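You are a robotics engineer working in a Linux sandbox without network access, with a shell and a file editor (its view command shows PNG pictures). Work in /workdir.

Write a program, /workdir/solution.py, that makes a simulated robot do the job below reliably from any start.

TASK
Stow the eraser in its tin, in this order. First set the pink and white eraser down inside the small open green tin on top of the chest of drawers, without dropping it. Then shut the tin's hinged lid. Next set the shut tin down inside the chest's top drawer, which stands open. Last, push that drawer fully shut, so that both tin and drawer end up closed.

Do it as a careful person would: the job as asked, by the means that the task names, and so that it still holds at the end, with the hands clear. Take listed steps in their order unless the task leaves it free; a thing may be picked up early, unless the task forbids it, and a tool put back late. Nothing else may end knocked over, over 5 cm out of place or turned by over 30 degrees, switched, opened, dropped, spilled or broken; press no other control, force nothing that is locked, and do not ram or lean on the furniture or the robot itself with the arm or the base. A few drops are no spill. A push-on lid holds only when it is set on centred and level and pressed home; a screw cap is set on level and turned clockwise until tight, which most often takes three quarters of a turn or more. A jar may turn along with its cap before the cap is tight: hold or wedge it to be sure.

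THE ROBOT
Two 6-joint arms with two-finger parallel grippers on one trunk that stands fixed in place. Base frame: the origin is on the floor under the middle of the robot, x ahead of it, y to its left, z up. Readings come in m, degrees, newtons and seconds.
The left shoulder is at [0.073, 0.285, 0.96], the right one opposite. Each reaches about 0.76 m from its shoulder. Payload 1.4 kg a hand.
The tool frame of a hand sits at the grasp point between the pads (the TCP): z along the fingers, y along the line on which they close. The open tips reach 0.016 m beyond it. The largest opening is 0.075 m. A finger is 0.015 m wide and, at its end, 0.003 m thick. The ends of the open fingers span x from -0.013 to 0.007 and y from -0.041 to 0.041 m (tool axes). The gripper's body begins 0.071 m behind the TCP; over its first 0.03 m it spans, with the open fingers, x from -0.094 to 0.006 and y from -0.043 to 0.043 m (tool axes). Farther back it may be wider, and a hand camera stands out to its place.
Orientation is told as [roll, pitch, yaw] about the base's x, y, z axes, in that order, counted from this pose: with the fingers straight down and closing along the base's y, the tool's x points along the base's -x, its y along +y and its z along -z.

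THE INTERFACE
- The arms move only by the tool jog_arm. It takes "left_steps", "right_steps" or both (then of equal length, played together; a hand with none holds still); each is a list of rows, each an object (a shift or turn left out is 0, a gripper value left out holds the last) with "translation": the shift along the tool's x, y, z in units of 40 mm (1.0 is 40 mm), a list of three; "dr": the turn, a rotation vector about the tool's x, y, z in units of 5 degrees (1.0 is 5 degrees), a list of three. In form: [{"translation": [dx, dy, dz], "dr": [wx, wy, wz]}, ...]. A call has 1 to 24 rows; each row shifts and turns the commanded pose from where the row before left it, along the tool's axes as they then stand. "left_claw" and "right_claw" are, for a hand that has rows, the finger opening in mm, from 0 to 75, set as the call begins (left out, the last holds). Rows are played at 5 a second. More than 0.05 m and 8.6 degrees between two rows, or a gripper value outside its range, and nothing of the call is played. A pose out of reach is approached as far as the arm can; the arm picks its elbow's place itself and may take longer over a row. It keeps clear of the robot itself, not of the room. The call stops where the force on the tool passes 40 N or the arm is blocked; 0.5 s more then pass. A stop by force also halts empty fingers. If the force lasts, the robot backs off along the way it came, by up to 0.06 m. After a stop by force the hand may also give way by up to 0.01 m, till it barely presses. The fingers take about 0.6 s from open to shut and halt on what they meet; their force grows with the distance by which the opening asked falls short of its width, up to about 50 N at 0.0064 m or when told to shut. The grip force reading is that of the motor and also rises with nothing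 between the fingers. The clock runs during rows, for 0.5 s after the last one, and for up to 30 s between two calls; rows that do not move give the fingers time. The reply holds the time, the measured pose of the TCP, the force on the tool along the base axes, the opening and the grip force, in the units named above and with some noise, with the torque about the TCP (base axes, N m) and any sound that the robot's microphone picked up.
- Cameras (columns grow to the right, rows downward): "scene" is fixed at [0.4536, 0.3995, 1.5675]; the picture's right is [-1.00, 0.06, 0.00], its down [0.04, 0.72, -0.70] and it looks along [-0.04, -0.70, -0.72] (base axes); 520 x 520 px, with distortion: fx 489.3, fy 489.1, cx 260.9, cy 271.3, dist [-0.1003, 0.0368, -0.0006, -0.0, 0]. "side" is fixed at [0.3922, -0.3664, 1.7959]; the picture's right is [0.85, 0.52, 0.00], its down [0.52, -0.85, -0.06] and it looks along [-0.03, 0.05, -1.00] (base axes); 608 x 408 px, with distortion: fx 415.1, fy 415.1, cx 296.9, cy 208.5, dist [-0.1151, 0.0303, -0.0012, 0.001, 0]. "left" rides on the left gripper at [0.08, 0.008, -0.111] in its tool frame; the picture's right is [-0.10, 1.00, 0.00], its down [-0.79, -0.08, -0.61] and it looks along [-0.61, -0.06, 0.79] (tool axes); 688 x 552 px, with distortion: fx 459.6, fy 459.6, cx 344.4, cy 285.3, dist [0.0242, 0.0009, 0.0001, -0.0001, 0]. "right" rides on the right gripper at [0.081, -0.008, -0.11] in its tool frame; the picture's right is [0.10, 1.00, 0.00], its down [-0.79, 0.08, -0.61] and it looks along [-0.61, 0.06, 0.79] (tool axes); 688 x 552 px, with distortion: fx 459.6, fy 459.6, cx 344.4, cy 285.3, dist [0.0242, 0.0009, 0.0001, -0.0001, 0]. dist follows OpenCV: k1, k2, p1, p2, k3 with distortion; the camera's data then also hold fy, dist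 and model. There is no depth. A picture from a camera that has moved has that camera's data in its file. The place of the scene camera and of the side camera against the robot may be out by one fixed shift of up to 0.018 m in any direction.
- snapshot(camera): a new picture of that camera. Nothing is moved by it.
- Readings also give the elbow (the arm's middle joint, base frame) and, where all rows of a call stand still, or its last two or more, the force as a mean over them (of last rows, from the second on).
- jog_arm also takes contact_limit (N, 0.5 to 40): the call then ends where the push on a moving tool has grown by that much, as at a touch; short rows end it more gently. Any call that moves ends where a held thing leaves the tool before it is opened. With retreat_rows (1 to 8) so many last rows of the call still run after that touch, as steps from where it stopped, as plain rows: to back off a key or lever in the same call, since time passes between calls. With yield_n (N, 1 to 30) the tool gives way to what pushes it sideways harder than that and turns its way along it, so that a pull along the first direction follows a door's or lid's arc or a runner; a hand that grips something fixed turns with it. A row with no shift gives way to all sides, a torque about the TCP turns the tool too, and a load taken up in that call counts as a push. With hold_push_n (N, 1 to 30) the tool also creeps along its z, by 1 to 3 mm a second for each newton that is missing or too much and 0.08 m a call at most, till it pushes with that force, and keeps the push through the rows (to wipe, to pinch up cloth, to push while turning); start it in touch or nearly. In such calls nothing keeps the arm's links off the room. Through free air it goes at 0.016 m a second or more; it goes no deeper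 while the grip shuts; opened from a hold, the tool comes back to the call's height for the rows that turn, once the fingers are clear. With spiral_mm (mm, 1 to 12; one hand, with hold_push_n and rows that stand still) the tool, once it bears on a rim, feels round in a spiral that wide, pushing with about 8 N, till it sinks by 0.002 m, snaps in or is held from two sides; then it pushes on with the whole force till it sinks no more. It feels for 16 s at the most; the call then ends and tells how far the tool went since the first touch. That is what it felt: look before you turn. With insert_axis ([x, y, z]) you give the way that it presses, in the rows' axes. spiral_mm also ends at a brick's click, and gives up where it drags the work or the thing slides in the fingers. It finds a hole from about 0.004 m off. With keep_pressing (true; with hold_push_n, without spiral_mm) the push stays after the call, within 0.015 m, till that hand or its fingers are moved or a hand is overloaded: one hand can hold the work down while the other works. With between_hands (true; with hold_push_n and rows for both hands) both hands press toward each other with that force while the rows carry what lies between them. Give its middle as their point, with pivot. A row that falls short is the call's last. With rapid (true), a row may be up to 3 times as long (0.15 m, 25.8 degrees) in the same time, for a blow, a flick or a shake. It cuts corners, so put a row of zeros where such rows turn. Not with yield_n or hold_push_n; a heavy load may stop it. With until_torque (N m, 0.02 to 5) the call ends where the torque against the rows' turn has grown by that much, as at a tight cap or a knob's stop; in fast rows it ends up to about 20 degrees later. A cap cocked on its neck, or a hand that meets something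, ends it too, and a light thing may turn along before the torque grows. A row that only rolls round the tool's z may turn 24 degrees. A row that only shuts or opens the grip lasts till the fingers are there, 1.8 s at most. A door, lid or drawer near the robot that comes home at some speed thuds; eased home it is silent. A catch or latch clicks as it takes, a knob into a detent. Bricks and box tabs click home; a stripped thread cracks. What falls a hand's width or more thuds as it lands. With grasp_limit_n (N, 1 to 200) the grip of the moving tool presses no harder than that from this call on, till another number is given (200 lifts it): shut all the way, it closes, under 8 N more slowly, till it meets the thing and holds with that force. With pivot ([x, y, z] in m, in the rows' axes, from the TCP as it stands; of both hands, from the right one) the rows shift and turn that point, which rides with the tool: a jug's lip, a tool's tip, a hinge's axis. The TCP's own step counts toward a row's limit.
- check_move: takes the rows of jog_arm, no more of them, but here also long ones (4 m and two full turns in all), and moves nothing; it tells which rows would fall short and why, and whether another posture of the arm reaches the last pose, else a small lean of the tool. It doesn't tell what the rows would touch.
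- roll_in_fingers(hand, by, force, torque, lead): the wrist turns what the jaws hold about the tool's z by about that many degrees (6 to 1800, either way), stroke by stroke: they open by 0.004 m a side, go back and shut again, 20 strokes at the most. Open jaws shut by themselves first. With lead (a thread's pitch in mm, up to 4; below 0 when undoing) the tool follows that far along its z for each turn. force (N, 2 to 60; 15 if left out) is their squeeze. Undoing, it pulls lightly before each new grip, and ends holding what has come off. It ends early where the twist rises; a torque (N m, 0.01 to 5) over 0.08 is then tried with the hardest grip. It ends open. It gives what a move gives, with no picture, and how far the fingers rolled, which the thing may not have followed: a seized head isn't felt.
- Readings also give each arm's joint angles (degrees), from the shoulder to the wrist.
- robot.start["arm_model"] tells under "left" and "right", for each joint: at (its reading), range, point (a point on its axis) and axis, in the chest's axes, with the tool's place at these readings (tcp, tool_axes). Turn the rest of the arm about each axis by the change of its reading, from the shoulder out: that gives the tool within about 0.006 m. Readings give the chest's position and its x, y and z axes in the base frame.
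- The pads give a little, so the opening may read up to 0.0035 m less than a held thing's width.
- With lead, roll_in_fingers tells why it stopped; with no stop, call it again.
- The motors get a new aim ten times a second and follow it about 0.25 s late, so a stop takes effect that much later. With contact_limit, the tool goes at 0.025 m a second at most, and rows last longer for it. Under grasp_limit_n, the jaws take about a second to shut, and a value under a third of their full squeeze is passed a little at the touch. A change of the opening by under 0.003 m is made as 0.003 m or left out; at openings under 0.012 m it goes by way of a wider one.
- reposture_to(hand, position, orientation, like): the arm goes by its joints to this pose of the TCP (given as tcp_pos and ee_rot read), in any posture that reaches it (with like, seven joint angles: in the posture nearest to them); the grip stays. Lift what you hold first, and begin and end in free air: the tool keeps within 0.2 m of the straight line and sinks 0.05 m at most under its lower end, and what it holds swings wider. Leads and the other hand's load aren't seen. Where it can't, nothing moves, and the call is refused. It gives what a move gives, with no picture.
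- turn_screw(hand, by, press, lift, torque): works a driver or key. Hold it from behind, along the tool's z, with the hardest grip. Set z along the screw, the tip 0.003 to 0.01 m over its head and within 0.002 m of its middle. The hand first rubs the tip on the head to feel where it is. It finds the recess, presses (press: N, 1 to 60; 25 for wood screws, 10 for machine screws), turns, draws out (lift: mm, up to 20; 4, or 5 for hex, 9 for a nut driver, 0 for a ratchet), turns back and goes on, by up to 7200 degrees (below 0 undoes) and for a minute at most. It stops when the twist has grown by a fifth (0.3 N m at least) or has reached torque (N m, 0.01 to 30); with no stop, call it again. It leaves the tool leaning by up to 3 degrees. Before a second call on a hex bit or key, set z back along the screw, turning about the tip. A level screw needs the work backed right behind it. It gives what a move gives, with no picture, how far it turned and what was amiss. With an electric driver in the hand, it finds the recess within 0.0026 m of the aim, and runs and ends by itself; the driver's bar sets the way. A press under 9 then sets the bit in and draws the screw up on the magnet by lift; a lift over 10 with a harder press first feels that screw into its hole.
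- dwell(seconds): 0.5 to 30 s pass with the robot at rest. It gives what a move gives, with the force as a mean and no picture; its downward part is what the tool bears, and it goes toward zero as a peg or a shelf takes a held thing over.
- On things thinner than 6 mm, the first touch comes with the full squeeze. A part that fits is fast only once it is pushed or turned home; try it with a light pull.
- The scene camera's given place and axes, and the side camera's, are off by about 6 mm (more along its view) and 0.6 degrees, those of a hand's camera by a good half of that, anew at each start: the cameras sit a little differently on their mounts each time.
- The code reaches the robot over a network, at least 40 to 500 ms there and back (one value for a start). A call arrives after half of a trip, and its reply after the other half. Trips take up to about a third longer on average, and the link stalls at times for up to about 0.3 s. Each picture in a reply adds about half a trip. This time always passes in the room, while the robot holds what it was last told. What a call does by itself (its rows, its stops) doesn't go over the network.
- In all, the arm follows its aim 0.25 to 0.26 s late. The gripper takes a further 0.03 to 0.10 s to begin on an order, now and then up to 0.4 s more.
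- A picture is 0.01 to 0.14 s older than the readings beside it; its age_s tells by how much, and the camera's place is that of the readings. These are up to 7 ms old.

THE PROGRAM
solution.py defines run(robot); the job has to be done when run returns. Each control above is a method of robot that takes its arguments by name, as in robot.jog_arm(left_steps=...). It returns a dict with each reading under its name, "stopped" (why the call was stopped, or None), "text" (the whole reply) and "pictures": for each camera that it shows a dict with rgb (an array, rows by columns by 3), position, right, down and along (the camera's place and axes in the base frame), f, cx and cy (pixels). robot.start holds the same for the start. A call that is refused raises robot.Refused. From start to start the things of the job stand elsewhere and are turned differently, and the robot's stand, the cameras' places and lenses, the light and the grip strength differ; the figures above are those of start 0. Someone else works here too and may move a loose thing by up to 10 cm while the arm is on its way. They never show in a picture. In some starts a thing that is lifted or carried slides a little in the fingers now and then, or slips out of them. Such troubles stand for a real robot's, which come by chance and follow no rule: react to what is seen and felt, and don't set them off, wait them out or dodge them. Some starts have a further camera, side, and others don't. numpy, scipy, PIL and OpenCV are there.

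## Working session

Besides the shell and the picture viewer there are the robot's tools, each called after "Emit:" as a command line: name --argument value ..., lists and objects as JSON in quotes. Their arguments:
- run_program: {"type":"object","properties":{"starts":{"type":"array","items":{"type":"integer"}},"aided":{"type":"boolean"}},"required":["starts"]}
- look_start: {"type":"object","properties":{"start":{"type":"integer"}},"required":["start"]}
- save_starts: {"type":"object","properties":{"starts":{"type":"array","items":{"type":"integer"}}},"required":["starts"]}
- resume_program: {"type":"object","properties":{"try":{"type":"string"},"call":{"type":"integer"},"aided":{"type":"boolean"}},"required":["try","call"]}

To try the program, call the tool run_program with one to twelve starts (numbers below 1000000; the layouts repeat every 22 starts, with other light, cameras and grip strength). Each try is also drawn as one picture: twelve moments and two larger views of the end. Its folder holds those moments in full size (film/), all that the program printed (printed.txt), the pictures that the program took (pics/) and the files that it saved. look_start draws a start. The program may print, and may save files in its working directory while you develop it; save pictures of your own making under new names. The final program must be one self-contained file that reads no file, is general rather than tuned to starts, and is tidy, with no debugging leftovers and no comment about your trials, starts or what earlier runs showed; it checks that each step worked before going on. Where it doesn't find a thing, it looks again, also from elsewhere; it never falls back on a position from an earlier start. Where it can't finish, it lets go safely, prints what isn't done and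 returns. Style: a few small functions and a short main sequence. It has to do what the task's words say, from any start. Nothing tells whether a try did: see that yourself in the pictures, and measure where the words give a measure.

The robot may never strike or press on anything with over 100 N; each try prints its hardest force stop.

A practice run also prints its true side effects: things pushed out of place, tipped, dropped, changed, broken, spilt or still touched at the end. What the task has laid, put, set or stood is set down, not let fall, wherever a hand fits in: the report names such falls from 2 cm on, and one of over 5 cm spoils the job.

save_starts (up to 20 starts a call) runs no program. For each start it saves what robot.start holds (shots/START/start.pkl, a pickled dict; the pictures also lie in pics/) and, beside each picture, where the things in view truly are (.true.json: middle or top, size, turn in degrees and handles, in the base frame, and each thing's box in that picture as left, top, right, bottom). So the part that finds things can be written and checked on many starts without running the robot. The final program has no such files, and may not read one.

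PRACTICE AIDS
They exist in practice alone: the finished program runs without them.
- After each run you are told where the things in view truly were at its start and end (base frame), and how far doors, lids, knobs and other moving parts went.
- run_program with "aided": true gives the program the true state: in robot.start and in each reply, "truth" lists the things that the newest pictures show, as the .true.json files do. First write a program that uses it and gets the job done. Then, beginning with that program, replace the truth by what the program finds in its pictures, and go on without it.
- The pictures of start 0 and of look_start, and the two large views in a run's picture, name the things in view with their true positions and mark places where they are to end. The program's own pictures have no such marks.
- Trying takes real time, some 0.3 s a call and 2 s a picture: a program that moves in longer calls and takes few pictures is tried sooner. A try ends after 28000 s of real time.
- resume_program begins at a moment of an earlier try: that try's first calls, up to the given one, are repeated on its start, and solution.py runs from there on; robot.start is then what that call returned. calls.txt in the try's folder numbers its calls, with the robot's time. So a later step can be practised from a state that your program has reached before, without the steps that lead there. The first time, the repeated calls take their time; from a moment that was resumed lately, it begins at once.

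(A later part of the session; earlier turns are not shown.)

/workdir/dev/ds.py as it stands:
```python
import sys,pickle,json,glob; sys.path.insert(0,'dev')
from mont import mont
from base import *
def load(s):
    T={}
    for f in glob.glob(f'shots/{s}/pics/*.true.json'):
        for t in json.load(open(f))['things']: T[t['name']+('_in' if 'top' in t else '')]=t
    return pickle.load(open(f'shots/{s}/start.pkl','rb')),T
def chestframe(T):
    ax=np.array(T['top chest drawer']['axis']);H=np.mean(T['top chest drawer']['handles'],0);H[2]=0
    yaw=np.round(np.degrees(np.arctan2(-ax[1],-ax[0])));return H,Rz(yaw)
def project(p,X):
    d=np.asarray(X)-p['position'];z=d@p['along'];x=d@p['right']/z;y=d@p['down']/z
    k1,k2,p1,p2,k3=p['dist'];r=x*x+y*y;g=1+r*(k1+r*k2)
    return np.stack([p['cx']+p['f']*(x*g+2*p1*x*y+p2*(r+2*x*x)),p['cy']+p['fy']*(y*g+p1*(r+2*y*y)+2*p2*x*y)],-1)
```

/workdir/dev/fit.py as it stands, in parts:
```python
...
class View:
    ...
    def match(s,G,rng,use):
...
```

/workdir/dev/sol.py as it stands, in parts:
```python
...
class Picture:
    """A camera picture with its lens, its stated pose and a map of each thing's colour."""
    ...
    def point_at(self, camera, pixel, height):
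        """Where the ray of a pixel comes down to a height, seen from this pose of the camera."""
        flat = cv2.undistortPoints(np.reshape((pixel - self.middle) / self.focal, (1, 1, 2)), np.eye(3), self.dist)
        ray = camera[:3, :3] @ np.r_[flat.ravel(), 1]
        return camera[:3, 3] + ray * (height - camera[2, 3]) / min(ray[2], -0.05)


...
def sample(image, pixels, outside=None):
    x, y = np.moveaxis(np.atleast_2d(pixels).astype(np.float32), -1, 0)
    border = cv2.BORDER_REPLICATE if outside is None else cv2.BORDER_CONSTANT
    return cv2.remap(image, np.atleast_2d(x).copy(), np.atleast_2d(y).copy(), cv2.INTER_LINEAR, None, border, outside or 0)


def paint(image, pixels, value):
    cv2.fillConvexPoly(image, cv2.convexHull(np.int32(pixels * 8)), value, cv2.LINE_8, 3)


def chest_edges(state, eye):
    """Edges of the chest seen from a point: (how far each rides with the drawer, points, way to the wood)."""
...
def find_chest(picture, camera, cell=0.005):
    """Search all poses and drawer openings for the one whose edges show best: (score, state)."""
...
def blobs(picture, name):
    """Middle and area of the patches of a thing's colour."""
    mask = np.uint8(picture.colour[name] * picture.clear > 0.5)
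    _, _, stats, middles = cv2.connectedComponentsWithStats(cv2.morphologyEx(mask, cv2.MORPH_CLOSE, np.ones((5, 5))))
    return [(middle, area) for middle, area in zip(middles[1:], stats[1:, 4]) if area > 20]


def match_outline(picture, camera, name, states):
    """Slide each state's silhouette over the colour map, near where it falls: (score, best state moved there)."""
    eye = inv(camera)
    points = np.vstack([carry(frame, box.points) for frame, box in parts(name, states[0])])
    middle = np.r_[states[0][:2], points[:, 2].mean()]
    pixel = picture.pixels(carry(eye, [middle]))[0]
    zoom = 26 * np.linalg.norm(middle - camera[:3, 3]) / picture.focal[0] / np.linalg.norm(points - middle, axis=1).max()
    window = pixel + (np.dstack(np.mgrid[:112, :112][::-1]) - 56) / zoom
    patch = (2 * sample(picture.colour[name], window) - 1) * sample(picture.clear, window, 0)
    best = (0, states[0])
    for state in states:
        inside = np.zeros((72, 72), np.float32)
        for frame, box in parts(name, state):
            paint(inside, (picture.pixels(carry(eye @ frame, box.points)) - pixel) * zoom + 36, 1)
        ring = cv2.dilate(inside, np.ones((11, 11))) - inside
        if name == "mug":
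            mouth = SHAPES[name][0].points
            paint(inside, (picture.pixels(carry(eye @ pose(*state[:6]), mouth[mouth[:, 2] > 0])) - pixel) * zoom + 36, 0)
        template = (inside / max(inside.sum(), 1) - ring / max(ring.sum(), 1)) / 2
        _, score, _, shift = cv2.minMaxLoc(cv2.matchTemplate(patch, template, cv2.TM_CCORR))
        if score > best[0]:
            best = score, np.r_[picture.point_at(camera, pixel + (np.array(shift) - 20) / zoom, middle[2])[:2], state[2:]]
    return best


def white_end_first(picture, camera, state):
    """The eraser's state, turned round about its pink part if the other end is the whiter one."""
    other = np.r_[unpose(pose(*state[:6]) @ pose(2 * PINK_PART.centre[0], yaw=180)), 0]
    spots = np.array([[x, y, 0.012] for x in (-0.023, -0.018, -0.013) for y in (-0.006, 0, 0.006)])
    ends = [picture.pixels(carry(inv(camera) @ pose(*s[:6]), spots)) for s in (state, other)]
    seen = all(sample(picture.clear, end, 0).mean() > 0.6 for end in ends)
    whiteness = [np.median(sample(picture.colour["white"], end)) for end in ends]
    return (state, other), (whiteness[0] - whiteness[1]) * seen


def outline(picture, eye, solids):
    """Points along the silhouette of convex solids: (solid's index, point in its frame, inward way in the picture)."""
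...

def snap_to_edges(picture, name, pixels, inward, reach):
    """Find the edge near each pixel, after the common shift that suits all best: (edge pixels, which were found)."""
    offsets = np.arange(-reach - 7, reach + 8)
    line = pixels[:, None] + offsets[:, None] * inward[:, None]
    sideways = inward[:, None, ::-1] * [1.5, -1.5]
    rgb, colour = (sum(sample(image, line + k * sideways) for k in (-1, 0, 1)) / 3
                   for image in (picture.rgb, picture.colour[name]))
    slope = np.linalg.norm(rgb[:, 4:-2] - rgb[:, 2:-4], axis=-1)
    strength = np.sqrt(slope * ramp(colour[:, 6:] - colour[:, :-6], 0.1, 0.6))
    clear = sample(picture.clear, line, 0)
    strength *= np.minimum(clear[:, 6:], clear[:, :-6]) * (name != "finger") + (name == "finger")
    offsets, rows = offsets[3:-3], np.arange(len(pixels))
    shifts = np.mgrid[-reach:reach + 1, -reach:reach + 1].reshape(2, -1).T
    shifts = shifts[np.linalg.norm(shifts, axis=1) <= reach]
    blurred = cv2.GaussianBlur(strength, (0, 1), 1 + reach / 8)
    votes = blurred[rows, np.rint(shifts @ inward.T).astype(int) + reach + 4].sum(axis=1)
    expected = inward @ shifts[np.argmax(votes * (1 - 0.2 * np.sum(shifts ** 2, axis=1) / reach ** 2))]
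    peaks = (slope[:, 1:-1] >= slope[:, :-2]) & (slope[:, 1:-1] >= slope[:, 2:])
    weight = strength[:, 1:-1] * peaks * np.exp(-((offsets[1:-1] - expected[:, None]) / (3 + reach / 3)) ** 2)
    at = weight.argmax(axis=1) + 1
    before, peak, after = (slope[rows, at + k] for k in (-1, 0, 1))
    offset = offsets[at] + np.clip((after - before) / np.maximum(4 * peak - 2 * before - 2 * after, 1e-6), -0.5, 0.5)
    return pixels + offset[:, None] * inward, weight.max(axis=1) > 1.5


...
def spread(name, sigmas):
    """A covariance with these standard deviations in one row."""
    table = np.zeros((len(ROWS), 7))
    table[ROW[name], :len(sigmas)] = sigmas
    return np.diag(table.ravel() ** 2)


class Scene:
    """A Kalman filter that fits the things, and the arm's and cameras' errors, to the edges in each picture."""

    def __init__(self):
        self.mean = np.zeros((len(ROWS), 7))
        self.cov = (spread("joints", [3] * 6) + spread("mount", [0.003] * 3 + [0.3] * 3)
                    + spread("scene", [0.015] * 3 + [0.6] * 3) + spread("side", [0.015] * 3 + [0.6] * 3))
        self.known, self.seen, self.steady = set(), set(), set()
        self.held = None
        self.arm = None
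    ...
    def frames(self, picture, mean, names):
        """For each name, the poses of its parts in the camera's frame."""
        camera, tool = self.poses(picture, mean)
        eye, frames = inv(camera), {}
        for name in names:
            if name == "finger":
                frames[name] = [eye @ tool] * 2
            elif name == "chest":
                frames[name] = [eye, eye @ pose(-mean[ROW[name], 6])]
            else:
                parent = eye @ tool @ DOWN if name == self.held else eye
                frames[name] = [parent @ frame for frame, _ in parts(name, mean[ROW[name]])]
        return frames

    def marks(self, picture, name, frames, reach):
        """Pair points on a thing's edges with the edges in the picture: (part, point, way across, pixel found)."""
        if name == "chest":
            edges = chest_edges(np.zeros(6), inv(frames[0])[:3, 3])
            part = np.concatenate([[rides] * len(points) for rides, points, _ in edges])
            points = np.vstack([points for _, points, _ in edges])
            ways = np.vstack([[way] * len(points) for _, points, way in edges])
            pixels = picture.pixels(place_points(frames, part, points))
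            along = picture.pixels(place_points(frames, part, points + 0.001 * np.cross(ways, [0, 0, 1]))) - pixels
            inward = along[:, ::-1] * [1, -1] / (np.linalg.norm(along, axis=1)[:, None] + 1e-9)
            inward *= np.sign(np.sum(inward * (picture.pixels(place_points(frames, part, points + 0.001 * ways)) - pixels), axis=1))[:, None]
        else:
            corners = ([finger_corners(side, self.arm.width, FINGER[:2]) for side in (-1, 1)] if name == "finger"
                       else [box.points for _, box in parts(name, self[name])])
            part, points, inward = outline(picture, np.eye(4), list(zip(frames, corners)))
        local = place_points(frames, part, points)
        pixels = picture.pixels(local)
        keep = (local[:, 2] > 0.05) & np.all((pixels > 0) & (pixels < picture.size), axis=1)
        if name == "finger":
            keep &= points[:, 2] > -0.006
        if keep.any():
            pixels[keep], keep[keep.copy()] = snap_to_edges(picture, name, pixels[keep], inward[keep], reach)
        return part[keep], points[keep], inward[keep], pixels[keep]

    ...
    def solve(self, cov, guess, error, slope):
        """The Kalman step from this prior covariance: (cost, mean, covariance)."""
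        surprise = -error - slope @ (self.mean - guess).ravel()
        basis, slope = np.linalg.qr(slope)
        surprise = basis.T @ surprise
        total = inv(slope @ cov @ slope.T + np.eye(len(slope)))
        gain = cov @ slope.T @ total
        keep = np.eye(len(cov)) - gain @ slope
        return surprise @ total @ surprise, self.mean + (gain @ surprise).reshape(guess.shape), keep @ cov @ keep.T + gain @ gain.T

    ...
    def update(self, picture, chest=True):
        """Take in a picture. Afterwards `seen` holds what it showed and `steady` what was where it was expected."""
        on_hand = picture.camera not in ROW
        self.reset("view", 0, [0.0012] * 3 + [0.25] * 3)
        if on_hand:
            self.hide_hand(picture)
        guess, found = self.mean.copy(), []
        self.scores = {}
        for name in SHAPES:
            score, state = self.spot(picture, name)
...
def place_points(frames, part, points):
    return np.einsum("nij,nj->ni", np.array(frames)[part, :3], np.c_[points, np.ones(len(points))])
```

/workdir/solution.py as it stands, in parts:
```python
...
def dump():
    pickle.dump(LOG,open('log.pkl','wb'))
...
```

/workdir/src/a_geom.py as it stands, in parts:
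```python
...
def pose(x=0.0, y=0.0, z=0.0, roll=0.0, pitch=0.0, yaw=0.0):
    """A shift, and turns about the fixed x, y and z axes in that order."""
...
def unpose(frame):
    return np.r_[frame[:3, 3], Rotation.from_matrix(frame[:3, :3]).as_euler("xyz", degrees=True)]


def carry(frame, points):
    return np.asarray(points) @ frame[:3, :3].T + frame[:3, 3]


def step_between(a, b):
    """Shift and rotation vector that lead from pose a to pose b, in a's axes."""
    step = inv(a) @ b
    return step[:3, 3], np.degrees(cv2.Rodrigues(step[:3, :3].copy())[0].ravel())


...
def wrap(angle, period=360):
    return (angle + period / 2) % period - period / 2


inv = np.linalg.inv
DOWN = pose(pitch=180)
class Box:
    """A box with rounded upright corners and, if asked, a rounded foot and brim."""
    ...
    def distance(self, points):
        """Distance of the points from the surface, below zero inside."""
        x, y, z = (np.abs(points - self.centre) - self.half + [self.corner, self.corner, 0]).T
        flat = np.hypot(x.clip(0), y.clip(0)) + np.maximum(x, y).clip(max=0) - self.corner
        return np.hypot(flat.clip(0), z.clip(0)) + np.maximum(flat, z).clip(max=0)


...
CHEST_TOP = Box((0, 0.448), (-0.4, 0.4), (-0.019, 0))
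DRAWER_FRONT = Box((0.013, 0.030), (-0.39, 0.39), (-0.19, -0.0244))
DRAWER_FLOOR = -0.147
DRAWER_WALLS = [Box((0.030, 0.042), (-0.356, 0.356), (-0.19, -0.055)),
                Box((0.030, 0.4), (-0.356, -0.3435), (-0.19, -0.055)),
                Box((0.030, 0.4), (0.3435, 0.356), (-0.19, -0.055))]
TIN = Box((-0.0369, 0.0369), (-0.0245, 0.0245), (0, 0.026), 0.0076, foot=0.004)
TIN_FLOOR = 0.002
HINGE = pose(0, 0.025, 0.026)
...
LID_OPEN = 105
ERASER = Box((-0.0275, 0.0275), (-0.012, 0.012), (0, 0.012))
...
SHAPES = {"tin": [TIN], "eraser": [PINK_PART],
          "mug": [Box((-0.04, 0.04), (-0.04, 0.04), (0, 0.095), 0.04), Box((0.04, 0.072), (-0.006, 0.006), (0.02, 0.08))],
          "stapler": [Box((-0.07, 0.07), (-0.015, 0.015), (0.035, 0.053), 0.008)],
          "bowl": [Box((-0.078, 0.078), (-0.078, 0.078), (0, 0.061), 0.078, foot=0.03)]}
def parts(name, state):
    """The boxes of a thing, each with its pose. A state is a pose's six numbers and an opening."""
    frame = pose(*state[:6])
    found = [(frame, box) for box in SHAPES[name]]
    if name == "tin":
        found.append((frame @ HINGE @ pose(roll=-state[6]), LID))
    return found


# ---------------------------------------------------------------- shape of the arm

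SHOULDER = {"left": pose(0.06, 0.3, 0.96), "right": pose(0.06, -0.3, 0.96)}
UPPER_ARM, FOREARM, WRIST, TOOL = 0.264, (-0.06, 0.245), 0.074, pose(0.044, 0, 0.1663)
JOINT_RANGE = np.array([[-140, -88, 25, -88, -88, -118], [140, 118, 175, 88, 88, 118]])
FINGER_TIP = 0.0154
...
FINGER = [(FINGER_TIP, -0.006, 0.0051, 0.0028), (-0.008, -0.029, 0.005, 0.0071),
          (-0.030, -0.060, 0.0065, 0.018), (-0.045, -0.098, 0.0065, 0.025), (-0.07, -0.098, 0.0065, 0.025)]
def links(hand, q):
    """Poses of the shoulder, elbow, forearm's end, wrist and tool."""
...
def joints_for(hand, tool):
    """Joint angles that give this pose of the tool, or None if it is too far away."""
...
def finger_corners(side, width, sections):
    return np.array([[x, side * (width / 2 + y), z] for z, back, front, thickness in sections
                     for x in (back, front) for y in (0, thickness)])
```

```bash
cd /workdir; python - <<'E'
def sub(f,a,b):
    s=open(f).read();assert a in s,(f,a);open(f,'w').write(s.replace(a,b,1))
f='src/c_match.py'
sub(f,'def match_outline(picture, camera, name, states):','def match_outline(picture, camera, name, states, least_seen):')
sub(f,'''    patch = (2 * sample(picture.colour[name], window) - 1) * sample(picture.clear, window, 0)
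''','''    clear = sample(picture.clear, window, 0)
    patch = (2 * sample(picture.colour[name], window) - 1) * clear
''')
sub(f,'''        _, score, _, shift = cv2.minMaxLoc(cv2.matchTemplate(patch, template, cv2.TM_CCORR))
''','''        seen = cv2.matchTemplate(clear, np.abs(template), cv2.TM_CCORR).clip(least_seen)
        _, score, _, shift = cv2.minMaxLoc(cv2.matchTemplate(patch, template, cv2.TM_CCORR) / seen)
''')
sub(f,'''def white_end_first(picture, camera, state):
    """The eraser's state, turned round about its pink part if the other end is the whiter one."""''','''def right_way_round(picture, camera, state, last_yaw):
    """The eraser's state, turned round about its pink part if the other end is the white one."""''')
sub(f,'''    return (state, other), (whiteness[0] - whiteness[1]) * seen''','''    lead = (whiteness[0] - whiteness[1]) * seen + 0.03 * math.cos(math.radians(state[5] - last_yaw))
    return state if lead > 0 else other''')
sub(f,'def snap_to_edges(picture, name, pixels, inward, reach):','def snap_to_edges(picture, name, clear, pixels, inward, reach):')
sub(f,'clear = sample(picture.clear, line, 0)','clear = sample(clear, line, 0)')
sub(f,''' * (name != "finger") + (name == "finger")''','')
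E
cat > src/d_scene.py <<'E'


# ---------------------------------------------------------------- what is known about the scene

# One row of seven numbers each: errors of the joint readings, of the hand camera's mount, of the single view and of
# the fixed cameras; then the chest in the base frame, and the things in the chest's frame or in the hand that holds them.
ROWS = ["joints", "mount", "view", "scene", "side", "chest", "tin", "eraser", "mug", "stapler", "bowl"]
ROW = {name: index for index, name in enumerate(ROWS)}
MOVED = {"tin": [0.1, 0.1, 0, 0, 0, 90, 40], "eraser": [0.1, 0.1, 0, 0, 0, 90]}
SLID = [0.01, 0, 0.01, 0, 15, 0]


def spread(name, sigmas):
    """A covariance with these standard deviations in one row."""
    table = np.zeros((len(ROWS), 7))
    table[ROW[name], :len(sigmas)] = sigmas
    return np.diag(table.ravel() ** 2)


def place_points(frames, part, points):
    return np.einsum("nij,nj->ni", np.array(frames)[part, :3], np.c_[points, np.ones(len(points))])


class Scene:
    """A Kalman filter that fits the things, and the arm's and cameras' errors, to the edges in each picture."""

    def __init__(self):
        self.mean = np.zeros((len(ROWS), 7))
        self.cov = (spread("joints", [3] * 6) + spread("mount", [0.003, 0.003, 0.005] + [0.3] * 3)
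                    + spread("scene", [0.015] * 3 + [0.6] * 3) + spread("side", [0.015] * 3 + [0.6] * 3))
        self.known, self.seen, self.steady = set(), set(), set()
        self.held = self.arm = None

    def __getitem__(self, name):
        return self.mean[ROW[name]]

    def frame(self, name):
        return pose(*self[name][:6])

    def tool(self):
        return inv(self.frame("chest")) @ links(self.arm.hand, self.arm.q + self["joints"][:6])[-1]

    def reset(self, name, state, sigmas):
        """Start a row's estimate afresh."""
        row = slice(7 * ROW[name], 7 * ROW[name] + 7)
        self.cov[row] = self.cov[:, row] = 0
        self.cov += spread(name, sigmas)
        self.mean[ROW[name]] = state
        self.known.add(name)

    def poses(self, picture, mean):
        """True pose of the picture's camera, and of the tool if it carries that camera, in the chest's frame."""
        base, view = inv(pose(*mean[ROW["chest"], :6])), pose(*mean[ROW["view"], :6])
        if picture.camera in ROW:
            return base @ picture.frame @ pose(*mean[ROW[picture.camera], :6]) @ view, None
        true, read = (links(self.arm.hand, self.arm.q + k * mean[ROW["joints"], :6])[-1] for k in (1, 0))
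        tool = base @ true @ inv(read) @ picture.frame @ inv(self.arm.mount) @ view
        return tool @ self.arm.mount @ pose(*mean[ROW["mount"], :6]), tool

    def frames(self, picture, mean, names):
        """For each name, the poses of its parts in the camera's frame."""
        camera, tool = self.poses(picture, mean)
        eye, frames = inv(camera), {}
        for name in names:
            if name == "finger":
                frames[name] = [eye @ tool] * 2
            elif name == "chest":
                frames[name] = [eye, eye @ pose(-mean[ROW[name], 6])]
            else:
                parent = eye @ tool @ DOWN if name == self.held else eye
                frames[name] = [parent @ frame for frame, _ in parts(name, mean[ROW[name]])]
        return frames

    def hide_hand(self, picture):
        """Mark what the fingers and the held thing cover. Returns the masks for these two themselves."""
        camera, tool = self.poses(picture, self.mean)
        eye, hidden = inv(camera) @ tool, np.zeros(picture.clear.shape, np.uint8)
        grow = np.ones((11, 11) if "finger" in self.known else (41, 41))
        for side, i in itertools.product((-1, 1), range(3)):
            paint(hidden, picture.pixels(carry(eye, finger_corners(side, self.arm.width, FINGER[i:i + 2]))), 1)
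        hidden[410:] = hidden[:12, 290:400] = 1
        masks = {"finger": np.ones_like(picture.clear), self.held: np.float32(1 - cv2.dilate(hidden, grow))}
        if self.held:
            for frame, box in bulk(self.held, self[self.held]):
                paint(hidden, picture.pixels(carry(eye @ DOWN @ frame, box.points)), 1)
        picture.clear[:] = 1 - cv2.dilate(hidden, grow)
        return masks

    def spot(self, picture, name):
        """Search the picture for a thing, where it was and at each patch of its colour: (score, state)."""
        camera, _ = self.poses(picture, self.mean)
        last, box = self[name], SHAPES[name][0]
        lids = (LID_OPEN, 0) if name == "tin" else (0,)
        found = [(0, last)]
        if name in self.known and name in MOVED and carry(inv(camera), last[:3])[2] > 0.05:
            score, state = match_outline(picture, camera, name, [last + [0, 0, 0, 0, 0, yaw, 0] for yaw in (0, -6, 6)], 0.45)
            found.append((score + 0.08, state))
        for pixel, area in blobs(picture, name):
            point = picture.point_at(camera, pixel, box.centre[2])
            size = area * (np.linalg.norm(point - camera[:3, 3]) / picture.focal[0]) ** 2 / np.prod(2 * box.half[:2])
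            if -0.03 < point[0] < 0.48 and abs(point[1]) < 0.43 and 0.1 < size < 4:
                for step in (20, 6) if name in MOVED else (20,):
                    states = [np.r_[point[:2], 0, 0, 0, yaw, lid] for yaw in range(0, 360, step) for lid in lids]
                    score, point = match_outline(picture, camera, name, states, 0.9 if name in MOVED else 0.7)
                    if score < 0.4:
                        break
                found.append((score, point))
        score, state = max(found, key=lambda match: match[0])
        if name == "eraser":
            state = right_way_round(picture, camera, state, last[5])
        return score, np.r_[state[:5], last[5] + wrap(state[5] - last[5], 180 if name == "tin" and state[6] == 0 else 360), state[6]]

    def marks(self, picture, name, frames, clear, reach):
        """Pair points on a thing's edges with the edges in the picture: (part, point, way across, pixel found)."""
        if name == "chest":
            edges = chest_edges(np.zeros(6), inv(frames[0])[:3, 3])
            part = np.concatenate([[rides] * len(points) for rides, points, _ in edges])
            points = np.vstack([points for _, points, _ in edges])
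            ways = np.vstack([[way] * len(points) for _, points, way in edges])
            pixels = picture.pixels(place_points(frames, part, points))
            along = picture.pixels(place_points(frames, part, points + 0.001 * np.cross(ways, [0, 0, 1]))) - pixels
            inward = along[:, ::-1] * [1, -1] / (np.linalg.norm(along, axis=1)[:, None] + 1e-9)
            inward *= np.sign(np.sum(inward * (picture.pixels(place_points(frames, part, points + 0.001 * ways)) - pixels), axis=1))[:, None]
        else:
            corners = ([finger_corners(side, self.arm.width, FINGER[:2]) for side in (-1, 1)] if name == "finger"
                       else [box.points for _, box in parts(name, self[name])])
            part, points, inward = outline(picture, np.eye(4), list(zip(frames, corners)))
        local = place_points(frames, part, points)
        pixels = picture.pixels(local)
        keep = (local[:, 2] > 0.05) & np.all((pixels > 0) & (pixels < picture.size), axis=1)
        if name == "finger":
            keep &= points[:, 2] > -0.006
        if keep.any():
            pixels[keep], keep[keep.copy()] = snap_to_edges(picture, name, clear, pixels[keep], inward[keep], reach)
        return part[keep], points[keep], inward[keep], pixels[keep]

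    def measure(self, picture, mean, names, masks, reach):
        """Misfit of the edges at this estimate, its slope against the estimate, and whose edge each is."""
        frames = self.frames(picture, mean, names)
        wide = {"finger": 3, self.held: 3, "chest": 2} if reach > 4 else {}
        marks = {name: self.marks(picture, name, frames[name], masks.get(name, picture.clear), reach * wide.get(name, 1))
                 for name in names}

        def misfit(estimate):
            frames = self.frames(picture, estimate, names)
            return np.concatenate([np.sum((picture.pixels(place_points(frames[name], part, points)) - found) * inward, axis=1)
                                   for name, (part, points, inward, found) in marks.items()])

        error = misfit(mean)
        slope = np.zeros((len(error), mean.size))
        for index in np.flatnonzero(np.diag(self.cov)):
            nudged = mean.copy()
            nudged.flat[index] += 1e-5
            slope[:, index] = (misfit(nudged) - error) / 1e-5
        self.debug = marks
        return error, slope, np.repeat(names, [len(mark[0]) for mark in marks.values()])

    def solve(self, cov, guess, error, slope):
        """The Kalman step from this prior covariance: (cost, mean, covariance)."""
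        surprise = -error - slope @ (self.mean - guess).ravel()
        basis, slope = np.linalg.qr(slope)
        surprise = basis.T @ surprise
        total = inv(slope @ cov @ slope.T + np.eye(len(slope)))
        gain = cov @ slope.T @ total
        keep = np.eye(len(cov)) - gain @ slope
        return surprise @ total @ surprise, self.mean + (gain @ surprise).reshape(guess.shape), keep @ cov @ keep.T + gain @ gain.T

    def update(self, picture, chest=True):
        """Take in a picture. Afterwards `seen` holds what it showed and `steady` what was where it was expected."""
        on_hand = picture.camera not in ROW
        self.reset("view", 0, [0.0012] * 3 + [0.25] * 3)
        masks = self.hide_hand(picture) if on_hand else {}
        starts, self.scores = {}, {}
        for name in SHAPES:
            score, state = (0, None) if name == self.held else self.spot(picture, name)
            self.scores[name] = score
            if name in MOVED and score > 0.68:
                starts[name] = state
            if (name in starts and name not in self.known) or (name not in MOVED and score > 0.45):
                self.reset(name, state, MOVED.get(name, []))
        guess = self.mean.copy()
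        for name, state in starts.items():
            guess[ROW[name]] = state
        freed = {name: spread(name, MOVED[name]) for name in starts}
        if on_hand and self.held:
            freed[self.held] = spread(self.held, SLID)
        names = list(freed) + ["chest"] * chest + ["finger"] * (on_hand and "finger" not in self.known)
        self.seen = self.steady = set()
        for reach, scale in ((12, 4), (8, 2), (4, 1), (3, 0.7), (3, 0.7)):
            error, slope, owner = self.measure(picture, guess, names, masks, reach) if names else ([], 0, 0)
            if len(error) < 10:
                return
            weight = 1 / (1.2 * (1 + (owner == "chest")))
            left = error * (reach <= 4)
            for _ in range(3):
                robust = weight / np.sqrt(1 + (left / scale) ** 2)
                rows = error * robust, slope * robust[:, None]
                _, better, _ = self.solve(self.cov + sum(freed.values()), guess, *rows)
                left = error + slope @ (better - guess).ravel()
            at, guess = guess, better
        fits = {name: np.sum((owner == name) & (np.abs(left) < 1.2)) for name in names}
        self.fit = {name: (int(np.sum(owner == name)), int(fits[name])) for name in names}
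        options = []
        for moved in itertools.chain(*(itertools.combinations(freed, n) for n in range(len(freed) + 1))):
            cost, mean, cov = self.solve(self.cov + sum(freed[name] for name in moved), at, *rows)
            options.append((cost + 20 * len(moved), moved, mean, cov))
        self.costs = [int(o[0]) for o in options]
        _, moved, self.mean, self.cov = min(options, key=lambda option: option[0])
        self.seen = {name for name in names if fits[name] > (20 if on_hand else 5)}
        self.steady = self.seen - set(moved)
        if fits.get("finger", 0) > 50:
            self.known.add("finger")
E
python - <<'E'
def sub(f,a,b):
    s=open(f).read();assert a in s,(f,a);open(f,'w').write(s.replace(a,b,1))
sub('/workdir/src/a_geom.py','''    return found

''','''    return found


def bulk(name, state):
    """Like parts, but with the whole eraser instead of its pink part."""
    return [(pose(*state[:6]), ERASER)] if name == "eraser" else parts(name, state)

''')
E
cat > src/e_arm.py <<'E'


# ---------------------------------------------------------------- moving the arm

class Stuck(Exception):
    """A step cannot be done."""


class Arm:
    """Drives one arm through joint angles, making up for the friction in its joints."""

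    FRICTION = np.array([0.17, 0.5, 0.27, 0.2, 0.2, 0.25])

    def __init__(self, robot, hand):
        self.robot, self.hand = robot, hand
        self.read(robot.start)
        self.aim, self.claw = self.tool, 75
        self.way, self.bias = np.zeros(6), np.zeros(6)
        self.mount = inv(self.tool) @ Picture(hand, robot.start["pictures"][hand]).frame

    def read(self, reply):
        self.tool = pose(*reply[self.hand + "_tcp_pos"], *reply[self.hand + "_ee_rot"]) @ DOWN
        self.q = joints_for(self.hand, self.tool)
        self.width = reply[self.hand + "_gripper_width"]
        self.force = np.array(reply[self.hand + "_ft_force"])

    def jog(self, rows, **options):
        """Play the rows; tells whether they ran to their end."""
        for first in range(0, len(rows), 24):
            steps = {self.hand + "_steps": rows[first:first + 24], self.hand + "_claw": self.claw}
            reply = self.robot.jog_arm(**steps, **options)
            self.read(reply)
            if reply["stopped"]:
                self.aim = self.tool
                return False
        return True

    def follow(self, waypoints, speed=0.15, touching=False):
        """Go through these joint readings. In free air, learn from how far short of the last one the arm rests."""
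        rows, last = [], self.q
        for q in between(self.hand, [self.q] + list(waypoints), speed / 5):
            self.way = np.where(np.abs(q - last) > 0.04, np.sign(q - last), self.way)
            aim = links(self.hand, q + self.bias + self.way * self.FRICTION)[-1]
            shift, turn = step_between(self.aim, aim)
            rows.append({"translation": (shift / 0.04).tolist(), "dr": (turn / 5).tolist()})
            self.aim, last = aim, q
        arrived = self.jog(rows + [{}])
        if arrived and not touching:
            self.bias += (last - self.q).clip(-0.7, 0.7)
        return arrived

    def grip(self, width, **options):
        self.claw = 1000 * width
        self.jog([{}] * 6, **options)


def between(hand, waypoints, step):
    """Joint angles along straight joint moves, with the tool going at most about this far from one to the next."""
    path = []
    for a, b in zip(waypoints, waypoints[1:]):
        tools = [links(hand, q)[-1] for q in np.linspace(a, b, 5)]
        shift, turn = np.linalg.norm([step_between(*pair) for pair in zip(tools, tools[1:])], axis=2).max(axis=0)
        count = math.ceil(4 * max(shift / step, turn / min(6.5, 300 * step), 0.01))
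        path += list(np.linspace(a, b, count + 1)[1:])
    return path


# ---------------------------------------------------------------- planning

PLATFORM = Box((-0.06, 0.17), (-0.42, 0.42), (0.84, 0.9))
COLUMN = Box((-0.07, 0.07), (-0.07, 0.07), (0, 1.6), 0.07)
TIN_WALLS = [Box((-0.04, 0.04), (0.0225, 0.0275), (0, 0.026)), Box((-0.04, 0.04), (-0.0275, -0.0225), (0, 0.026)),
             Box((0.035, 0.04), (-0.025, 0.025), (0, 0.026)), Box((-0.04, -0.035), (-0.025, 0.025), (0, 0.026))]


def hand_spheres(width):
    """Spheres (x, y, z, radius) that cover the hand with a little to spare, in the tool frame."""
    z, back, front, thickness = np.array(FINGER[::-1]).T
    spheres = [(x, side * (width / 2 + y), level, np.interp(level, (-0.07, -0.01), (0.003, 0)))
               for level in np.linspace(-0.07, FINGER_TIP, 15) for side in (-1, 1)
               for x in np.linspace(np.interp(level, z, back), np.interp(level, z, front), 7)
               for y in (0, np.interp(level, z, thickness))]
    spheres += [(x, y, level, 0.013) for x in np.linspace(-0.09, -0.003, 6) for y in np.linspace(-0.033, 0.033, 5)
                for level in (-0.07, -0.095)]
    spheres += [(-0.044, 0, level, 0.036) for level in np.linspace(-0.19, -0.11, 4)]
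    spheres += [(x, 0, -0.118, 0.016) for x in (0.01, 0.035, 0.06)] + [(0.085, 0, -0.118, 0.034)]
    return np.array(spheres)


class Planner:
    """Checks poses of the tool, given in the chest's frame, for reach and for room."""

    def __init__(self, scene, width, without=(), hollow=False):
        self.hand, self.chest = scene.arm.hand, scene.frame("chest")
        self.offsets = scene["joints"][:6].copy()
        self.spheres = hand_spheres(width)
        drawer = pose(-scene["chest"][6])
        self.boxes = [(np.eye(4), CHEST_TOP, 0), (inv(self.chest), PLATFORM, 0.02), (inv(self.chest), COLUMN, 0.02)]
        if "drawer" not in without:
            self.boxes += [(drawer, box, 0.002) for box in [DRAWER_FRONT] + DRAWER_WALLS]
        for name in scene.known & set(SHAPES) - {scene.held, "eraser", *without}:
            self.boxes += [(frame, box, 0 if name == "tin" else 0.012) for frame, box in parts(name, scene[name])
                           if not (hollow and box is TIN)]
        if hollow:
            self.boxes += [(scene.frame("tin"), wall, 0) for wall in TIN_WALLS]
        self.load = np.zeros((0, 4))
        if scene.held:
            points = np.vstack([carry(DOWN @ frame, box.points[::4]) for frame, box in bulk(scene.held, scene[scene.held])])
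            self.load = np.c_[points, np.zeros(len(points))]

    def joints(self, tool, margin=3):
        """Joint readings that bring the tool there, or None."""
        q = joints_for(self.hand, self.chest @ tool)
        if q is not None and np.all(np.abs(q - self.offsets - JOINT_RANGE.mean(axis=0)) < np.ptp(JOINT_RANGE, axis=0) / 2 - margin):
            return q - self.offsets

    def room(self, path, loaded=False):
        """The least distance between the arm and the things around it along these joint readings."""
        spheres = np.vstack([self.spheres, self.load]) if loaded else self.spheres
        centres, radii = [], []
        for q in path:
            _, elbow, forearm, wrist, tool = (inv(self.chest) @ link for link in links(self.hand, q + self.offsets))
            centres += [carry(tool, spheres[:, :3]), np.linspace(elbow[:3, 3], forearm[:3, 3], 5),
                        carry(forearm, [(-0.05, 0, WRIST), (-0.08, 0, WRIST)])]
            radii += [spheres[:, 3], [0.045] * 5, [0.038] * 2]
        centres, radii = np.vstack(centres), np.concatenate(radii)
        return min((box.distance(carry(inv(frame), centres)) - radii).min() - margin for frame, box, margin in self.boxes)

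    def choose(self, options, wanted=0.003):
        """Of (cost, tool poses, ...) options, the cheapest one in reach, counting lack of room as a cost; or None."""
        best = (math.inf, None)
        for option in sorted(options, key=lambda option: option[0]):
            if option[0] >= best[0]:
                break
            path = [self.joints(tool, 5) for tool in option[1]]
            if all(q is not None for q in path):
                room = self.room(path)
                cost = option[0] + 5000 * max(wanted - room, 0)
                if room > -0.001 and cost < best[0]:
                    best = cost, option
        return best[1] and (best[0], *best[1][1:])

    def leaned(self, tool, angle):
        """The pose with the fingers swung this far away from the shoulder."""
        x, y, _ = tool[:3, 3] - (inv(self.chest) @ SHOULDER[self.hand])[:3, 3]
        outward = pose(*tool[:3, 3], yaw=math.degrees(math.atan2(y, x)))
        return outward @ pose(pitch=-angle) @ inv(outward) @ tool

    def raised(self, tool, height):
        """The pose lifted to at least this height, leaning as little as its reach allows."""
        lifted = pose(z=max(height - tool[2, 3], 0)) @ tool
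        leaning = (self.leaned(lifted, angle) for angle in sorted(range(-30, 50, 2), key=abs))
        return next((option for option in leaning if self.joints(option, 4) is not None), tool)

    def route(self, q, tool, goal):
        """Waypoints from the present readings and pose to the goal, no higher than is needed to clear everything."""
        end = self.joints(goal, 1)
        if end is None:
            raise Stuck("a pose is out of reach")
        enough, routes = min(self.room([q, end], True) - 0.001, 0.015), []
        for height in (-1, 0.04, 0.06, 0.08, 0.11, 0.14, 0.17):
            above = [self.joints(self.raised(at, height), 0) for at in (tool, goal) if at[2, 3] < height]
            waypoints = [via for via in above if via is not None] + [end]
            routes.append((self.room(between(self.hand, [q] + waypoints, 0.015), True), waypoints))
            if routes[-1][0] > enough:
                break
        room, waypoints = max(routes, key=lambda route: route[0])
        if room < min(enough, 0) - 0.004:
            raise Stuck("the way is blocked")
        return waypoints
E
cat > src/f_job.py <<'E'


# ---------------------------------------------------------------- the job

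HOVER = 0.13
TRIES = 4


def up(tool, height):
    return pose(z=height) @ tool


def grip_pose(frame, width, ahead, tip_height, yaw, pitch, roll):
    """The tool across a thing, its TCP `ahead` of the thing's middle and its lowest fingertip at a height."""
    turn = pose(yaw=yaw) @ pose(roll=roll) @ pose(pitch=pitch) @ DOWN
    tips = carry(turn, np.vstack([finger_corners(side, width, FINGER[:2]) for side in (-1, 1)]))
    pad = carry(turn, (-ahead, 0, FINGER_TIP - 0.006))
    return frame @ pose(-pad[0], -pad[1], tip_height - tips[:, 2].min()) @ turn


class Job:
    """The robot, what it knows, and the moves that the steps share."""

    def __init__(self, robot):
        self.robot, self.scene, self.arm = robot, Scene(), None
        self.fixed = [camera for camera in ("scene", "side") if camera in robot.start["pictures"]]
        self.looks = 0

    def picture(self, camera):
        return Picture(camera, self.robot.snapshot(camera=camera)["pictures"][camera])

    def survey(self):
        for camera in self.fixed:
            self.scene.update(self.picture(camera))

    def look(self):
        """Take in a picture of the hand's camera; tells what was where it was expected."""
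        self.looks += 1
        self.last = self.picture(self.arm.hand)
        self.scene.update(self.last, chest=self.looks > 2)
        return self.scene.steady

    def planner(self, width=None, **options):
        return Planner(self.scene, self.arm.width if width is None else width, **options)

    def travel(self, goal, speed=0.15, **options):
        waypoints = self.planner(**options).route(self.arm.q, self.scene.tool(), goal)
        return self.arm.follow(waypoints, speed)

    def slide(self, *goals, speed=0.05, touching=False):
        """Move the tool straight from goal to goal."""
        planner, tools = self.planner(), [self.scene.tool(), *goals]
        waypoints = []
        for a, b in zip(tools, tools[1:]):
            count = math.ceil(np.linalg.norm(b[:3, 3] - a[:3, 3]) / 0.02)
            waypoints += [planner.joints(pose(*(a[:3, 3] - b[:3, 3]) * k / count) @ b, 1) for k in range(count - 1, -1, -1)]
        return self.arm.follow([q for q in waypoints if q is not None], speed, touching)

    def look_at(self, point, turn):
        """Look down on a point, with the hand turned about this far from the way the arm points."""
        planner = self.planner()
        x, y, _ = point - (inv(planner.chest) @ SHOULDER[self.arm.hand])[:3, 3]
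        options = []
        for extra, back, lean in itertools.product(range(-60, 61, 20), (0, 0.03, 0.07, 0.1), range(0, 50, 6)):
            tool = pose(*point[:2], HOVER, yaw=math.degrees(math.atan2(y, x)) + turn + extra) @ pose(-back) @ DOWN
            tool = planner.leaned(tool, lean)
            tool[:2, 3] -= tool[:2, 2] * HOVER / -tool[2, 2]
            options.append((abs(extra) / 3 + 200 * back + lean, [tool]))
        best = planner.choose(options, 0.01)
        if best:
            self.travel(best[1][0])
        return self.look() if best else set()

    def find(self, name, views=1):
        """Look at a thing from one side after another until enough pictures agree with what came before."""
        sweep = itertools.cycle([(0.13, -0.25, 0), (0.13, -0.05, 0), (0.3, -0.25, 0)])
        for turn in (0, 70, -70, 35, -35, 90, -90, 0, 60, -60):
            point = self.scene[name][:3] if name in self.scene.known else np.array(next(sweep))
            views -= name in self.look_at(point, turn)
            if views == 0:
                return
            if name not in self.scene.seen:
                self.scene.known.discard(name)
                self.survey()
        raise Stuck(f"the {name} is not to be seen")

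    def grasp(self, name, plan, opening, size):
        """Pick a thing up by the plan, which gives the tool's pose in the thing's frame; tells whether it is held."""
        scene, arm = self.scene, self.arm
        grip = plan()
        for height in (HOVER, 0.07):
            self.travel(self.planner().raised(scene.frame(name) @ grip, height))
            if name not in self.look():
                return False
            if height == HOVER:
                arm.grip(opening)
        goal = scene.frame(name) @ grip
        self.travel(up(goal, 0.025), 0.06)
        for height in (0.008, 0):
            if not self.slide(up(goal, height), speed=0.04):
                return False
        arm.grip(0, grasp_limit_n=25)
        if abs(arm.width - size) > 0.005:
            arm.grip(opening)
            self.slide(up(goal, 0.04))
            return False
        x, _, z, _, pitch, yaw = unpose(inv(scene.tool() @ DOWN) @ scene.frame(name))
        scene.reset(name, [x, 0, z, 0, pitch, 180 * round(yaw / 180), 0], [0.0015, 0.0007, 0.0015, 1.5, 2, 1])
        scene.held = name
        return self.slide(up(goal, 0.025))

    def release(self, opening):
        scene = self.scene
        x, y, z, _, _, yaw = unpose(scene.tool() @ DOWN @ scene.frame(scene.held))
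        self.arm.grip(opening)
        scene.reset(scene.held, [x, y, z, 0, 0, yaw, 0], [0.003, 0.003, 0.002, 0, 0, 4])
        scene.held = None

    def resting(self, tool, floor):
        """The pose moved up or down until the held thing just touches a floor."""
        name = self.scene.held
        lowest = min(carry(tool @ DOWN @ frame, box.points)[:, 2].min() for frame, box in bulk(name, self.scene[name]))
        return up(tool, floor - lowest)


def start(job):
    """Find the chest and the things on it, choose the nearer arm and swing the other out of its way."""
    robot, scene = job.robot, job.scene
    pictures = [Picture(camera, robot.start["pictures"][camera]) for camera in job.fixed]
    score, chest = find_chest(pictures[0], pictures[0].frame)
    if score < 70:
        raise Stuck("the chest is not to be seen")
    scene.reset("chest", chest, [0.02, 0.03, 0, 0, 0, 2, 0.02])
    for picture in pictures:
        scene.update(picture)
    places = carry(scene.frame("chest"), [scene[name][:3] if name in scene.known else (0.1, 0, 0) for name in MOVED])
    hands = sorted(SHOULDER, key=lambda hand: np.linalg.norm(places - SHOULDER[hand][:3, 3], axis=1).max())
    job.arm = scene.arm = Arm(robot, hands[0])
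    idle = Arm(robot, hands[1])
    if idle.q[0] * idle.tool[1, 3] < 0 or abs(idle.tool[1, 3]) < 0.25:
        idle.follow([idle.q * [0, 1, 1, 1, 1, 0]])
    job.find("tin", views=3)


def places_in_tin(job, pitch):
    """Options for the tool over the tin's floor, for an eraser gripped with this pitch."""
    tin = job.scene.frame("tin")
    options = []
    for yaw, extra, roll, aside in itertools.product((0, 180), (0, -5, 5, -10, 10), range(-24, 25, 6), (0, -0.003)):
        tool = grip_pose(tin @ pose(y=aside), 0.028, 0.006, TIN_FLOOR + 0.003, yaw, pitch + extra, roll)
        options.append((2 * abs(extra) + abs(roll) - 500 * aside, [tool, up(tool, 0.04)], yaw, pitch + extra, roll, aside))
    return job.planner(0.028, hollow=True).choose(options, 0.002)


def plan_eraser_grip(job):
    frame, options = job.scene.frame("eraser"), []
    for pitch in range(-40, 41, 5):
        place = places_in_tin(job, pitch)
        for yaw, roll in itertools.product((0, 180), range(-24, 25, 4)):
            tool = grip_pose(frame, 0.045, 0.006, 0.003, yaw, pitch, roll)
            if place:
                options.append((place[0] + abs(pitch) / 3 + 1.5 * abs(roll), [tool, up(tool, 0.025)]))
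    best = job.planner(0.045).choose(options)
    if not best:
        raise Stuck("the eraser cannot be reached")
    return inv(frame) @ best[1][0]


def stow_eraser(job):
    scene = job.scene
    for _ in range(TRIES):
        job.arm.grip(0.075)
        job.find("eraser")
        if not job.grasp("eraser", lambda: plan_eraser_grip(job), 0.045, 0.024):
            continue
        job.look()
        grip_pitch = -scene["eraser"][4] * math.cos(math.radians(scene["eraser"][5]))
        _, _, yaw, pitch, roll, aside = places_in_tin(job, grip_pitch)

        def goal():
            turn = scene.frame("tin") @ pose(y=aside, yaw=yaw) @ pose(roll=roll) @ pose(pitch=pitch)
            middle = carry(turn @ scene.frame("eraser"), ERASER.centre)
            return job.resting(pose(*(carry(scene.frame("tin"), (0, aside, 0)) - middle)) @ turn @ DOWN, TIN_FLOOR)

        for height in (0.1, 0.07):
            job.travel(job.planner().raised(goal(), height), 0.1)
            job.look()
        job.travel(up(goal(), 0.035), 0.06)
        job.slide(up(goal(), 0.01), speed=0.04)
        job.slide(up(goal(), -0.001), speed=0.02, touching=True)
        job.look()
        job.release(0.029)
        job.slide(up(scene.tool(), 0.04))
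        job.travel(job.planner().raised(scene.tool(), HOVER))
        job.look()
        return
    raise Stuck("the eraser could not be picked up")


def lid_path(scene, turn):
    """Poses of the shut fingers: down behind the lid, round the hinge and onto the shut lid."""
    hinge = scene.frame("tin") @ HINGE
    tips = [(0.036, 0.065), (0.036, 0.034)] + [(0.04 * math.cos(a), 0.04 * math.sin(a)) for a in np.radians(np.linspace(60, 168, 8))]
    return [hinge @ pose(0, y, z) @ turn @ pose(z=-FINGER_TIP) for y, z in tips]


def shut_lid(job):
    scene, arm = job.scene, job.arm
    arm.grip(0)
    planner, options = job.planner(0), []
    for yaw, lean in itertools.product(range(0, 360, 30), range(0, 40, 6)):
        turn = inv(scene.frame("tin")) @ planner.leaned(scene.frame("tin") @ pose(yaw=yaw) @ DOWN, lean)
        path = lid_path(scene, turn)
        if job.planner(0).room([q for q in [planner.joints(path[1])] if q is not None] or [arm.q]) > 0.003:
            options.append((lean + abs(wrap(yaw, 180)) / 6, path, turn))
    _, path, turn = job.planner(0, without=["tin"]).choose(options)
    job.travel(path[0])
    job.look()
    path = lid_path(scene, turn)
    job.slide(path[1])
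    for k in (3, 5, 7, 9):
        job.slide(*path[k - 1:k + 1], speed=0.04, touching=True)
        job.picture("scene")
    job.slide(up(path[-1], -0.005), speed=0.02, touching=True)
    job.picture("scene")
    job.slide(up(path[-1], 0.04))
    scene.reset("tin", np.r_[scene["tin"][:6], 0], [0.003, 0.003, 0, 0, 0, 3, 10])
    arm.grip(0.075)
    job.find("tin", 2)


def places_in_drawer(job, pitch):
    gap = (DRAWER_WALLS[0].points[:, 0].max() - job.scene["chest"][6]) / 2
    options = []
    for y, yaw, extra, roll in itertools.product(np.arange(-0.25, 0.01, 0.05), (90, -90), (0, -4, 4, -8, 8), (0, -4, 4, -8, 8)):
        tool = grip_pose(pose(gap, y, DRAWER_FLOOR), 0.058, 0.006, 0.008, yaw, pitch + extra, roll)
        options.append((20 * abs(y + 0.12) + 2 * abs(extra) + 2 * abs(roll), [up(tool, z) for z in (0, 0.04, 0.08, 0.12, 0.16)]))
    return job.planner(0.058, without=["tin"]).choose(options, 0.008)


def plan_tin_grip(job):
    frame, options = job.scene.frame("tin"), []
    for pitch in range(-40, 41, 5):
        place = places_in_drawer(job, pitch)
        for yaw, roll in itertools.product((0, 180), range(-16, 17, 4)):
            tool = grip_pose(frame, 0.06, 0.006, 0.008, yaw, pitch, roll)
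            if place:
                options.append((place[0] + abs(pitch) / 3 + 2 * abs(roll), [tool, up(tool, 0.03)]))
    best = job.planner(0.075).choose(options)
    if not best:
        raise Stuck("the tin cannot be reached")
    return inv(frame) @ best[1][0]


def stow_tin(job):
    scene = job.scene
    for _ in range(TRIES):
        if not job.grasp("tin", lambda: plan_tin_grip(job), 0.075, 0.049):
            job.find("tin")
            continue
        job.look()
        _, path = places_in_drawer(job, -scene["tin"][4] * math.cos(math.radians(scene["tin"][5])))
        goal = job.resting(path[0], DRAWER_FLOOR)
        job.travel(up(goal, 0.16), 0.1)
        job.look()
        job.slide(up(goal, 0.08))
        job.look()
        job.slide(up(goal, 0.012))
        job.slide(up(job.resting(goal, DRAWER_FLOOR), -0.002), speed=0.02, touching=True)
        job.picture("scene")
        job.release(0.058)
        job.slide(up(goal, 0.04), up(goal, 0.17), speed=0.08)
        job.look()
        return
    raise Stuck("the tin could not be picked up")


def shut_drawer(job):
    scene, arm = job.scene, job.arm
    arm.grip(0)
    face, opening = DRAWER_FRONT.points[:, 0].min(), scene["chest"][6]
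    options = []
    for y, yaw, tilt, spin in itertools.product(np.arange(-0.12, 0.13, 0.04), range(-45, 46, 15), range(40, 91, 10), range(0, 360, 30)):
        turn = pose(y=y, z=-0.075, yaw=yaw) @ pose(pitch=-tilt) @ pose(yaw=spin) @ DOWN @ pose(z=-FINGER_TIP)
        options.append((50 * abs(y) + abs(yaw) / 5 + abs(tilt - 70) / 5,
                        [pose(face - x) @ turn for x in np.linspace(opening + 0.03, -0.015, 5)], turn))
    _, path, turn = job.planner(0, without=["drawer"]).choose(options, 0.015)
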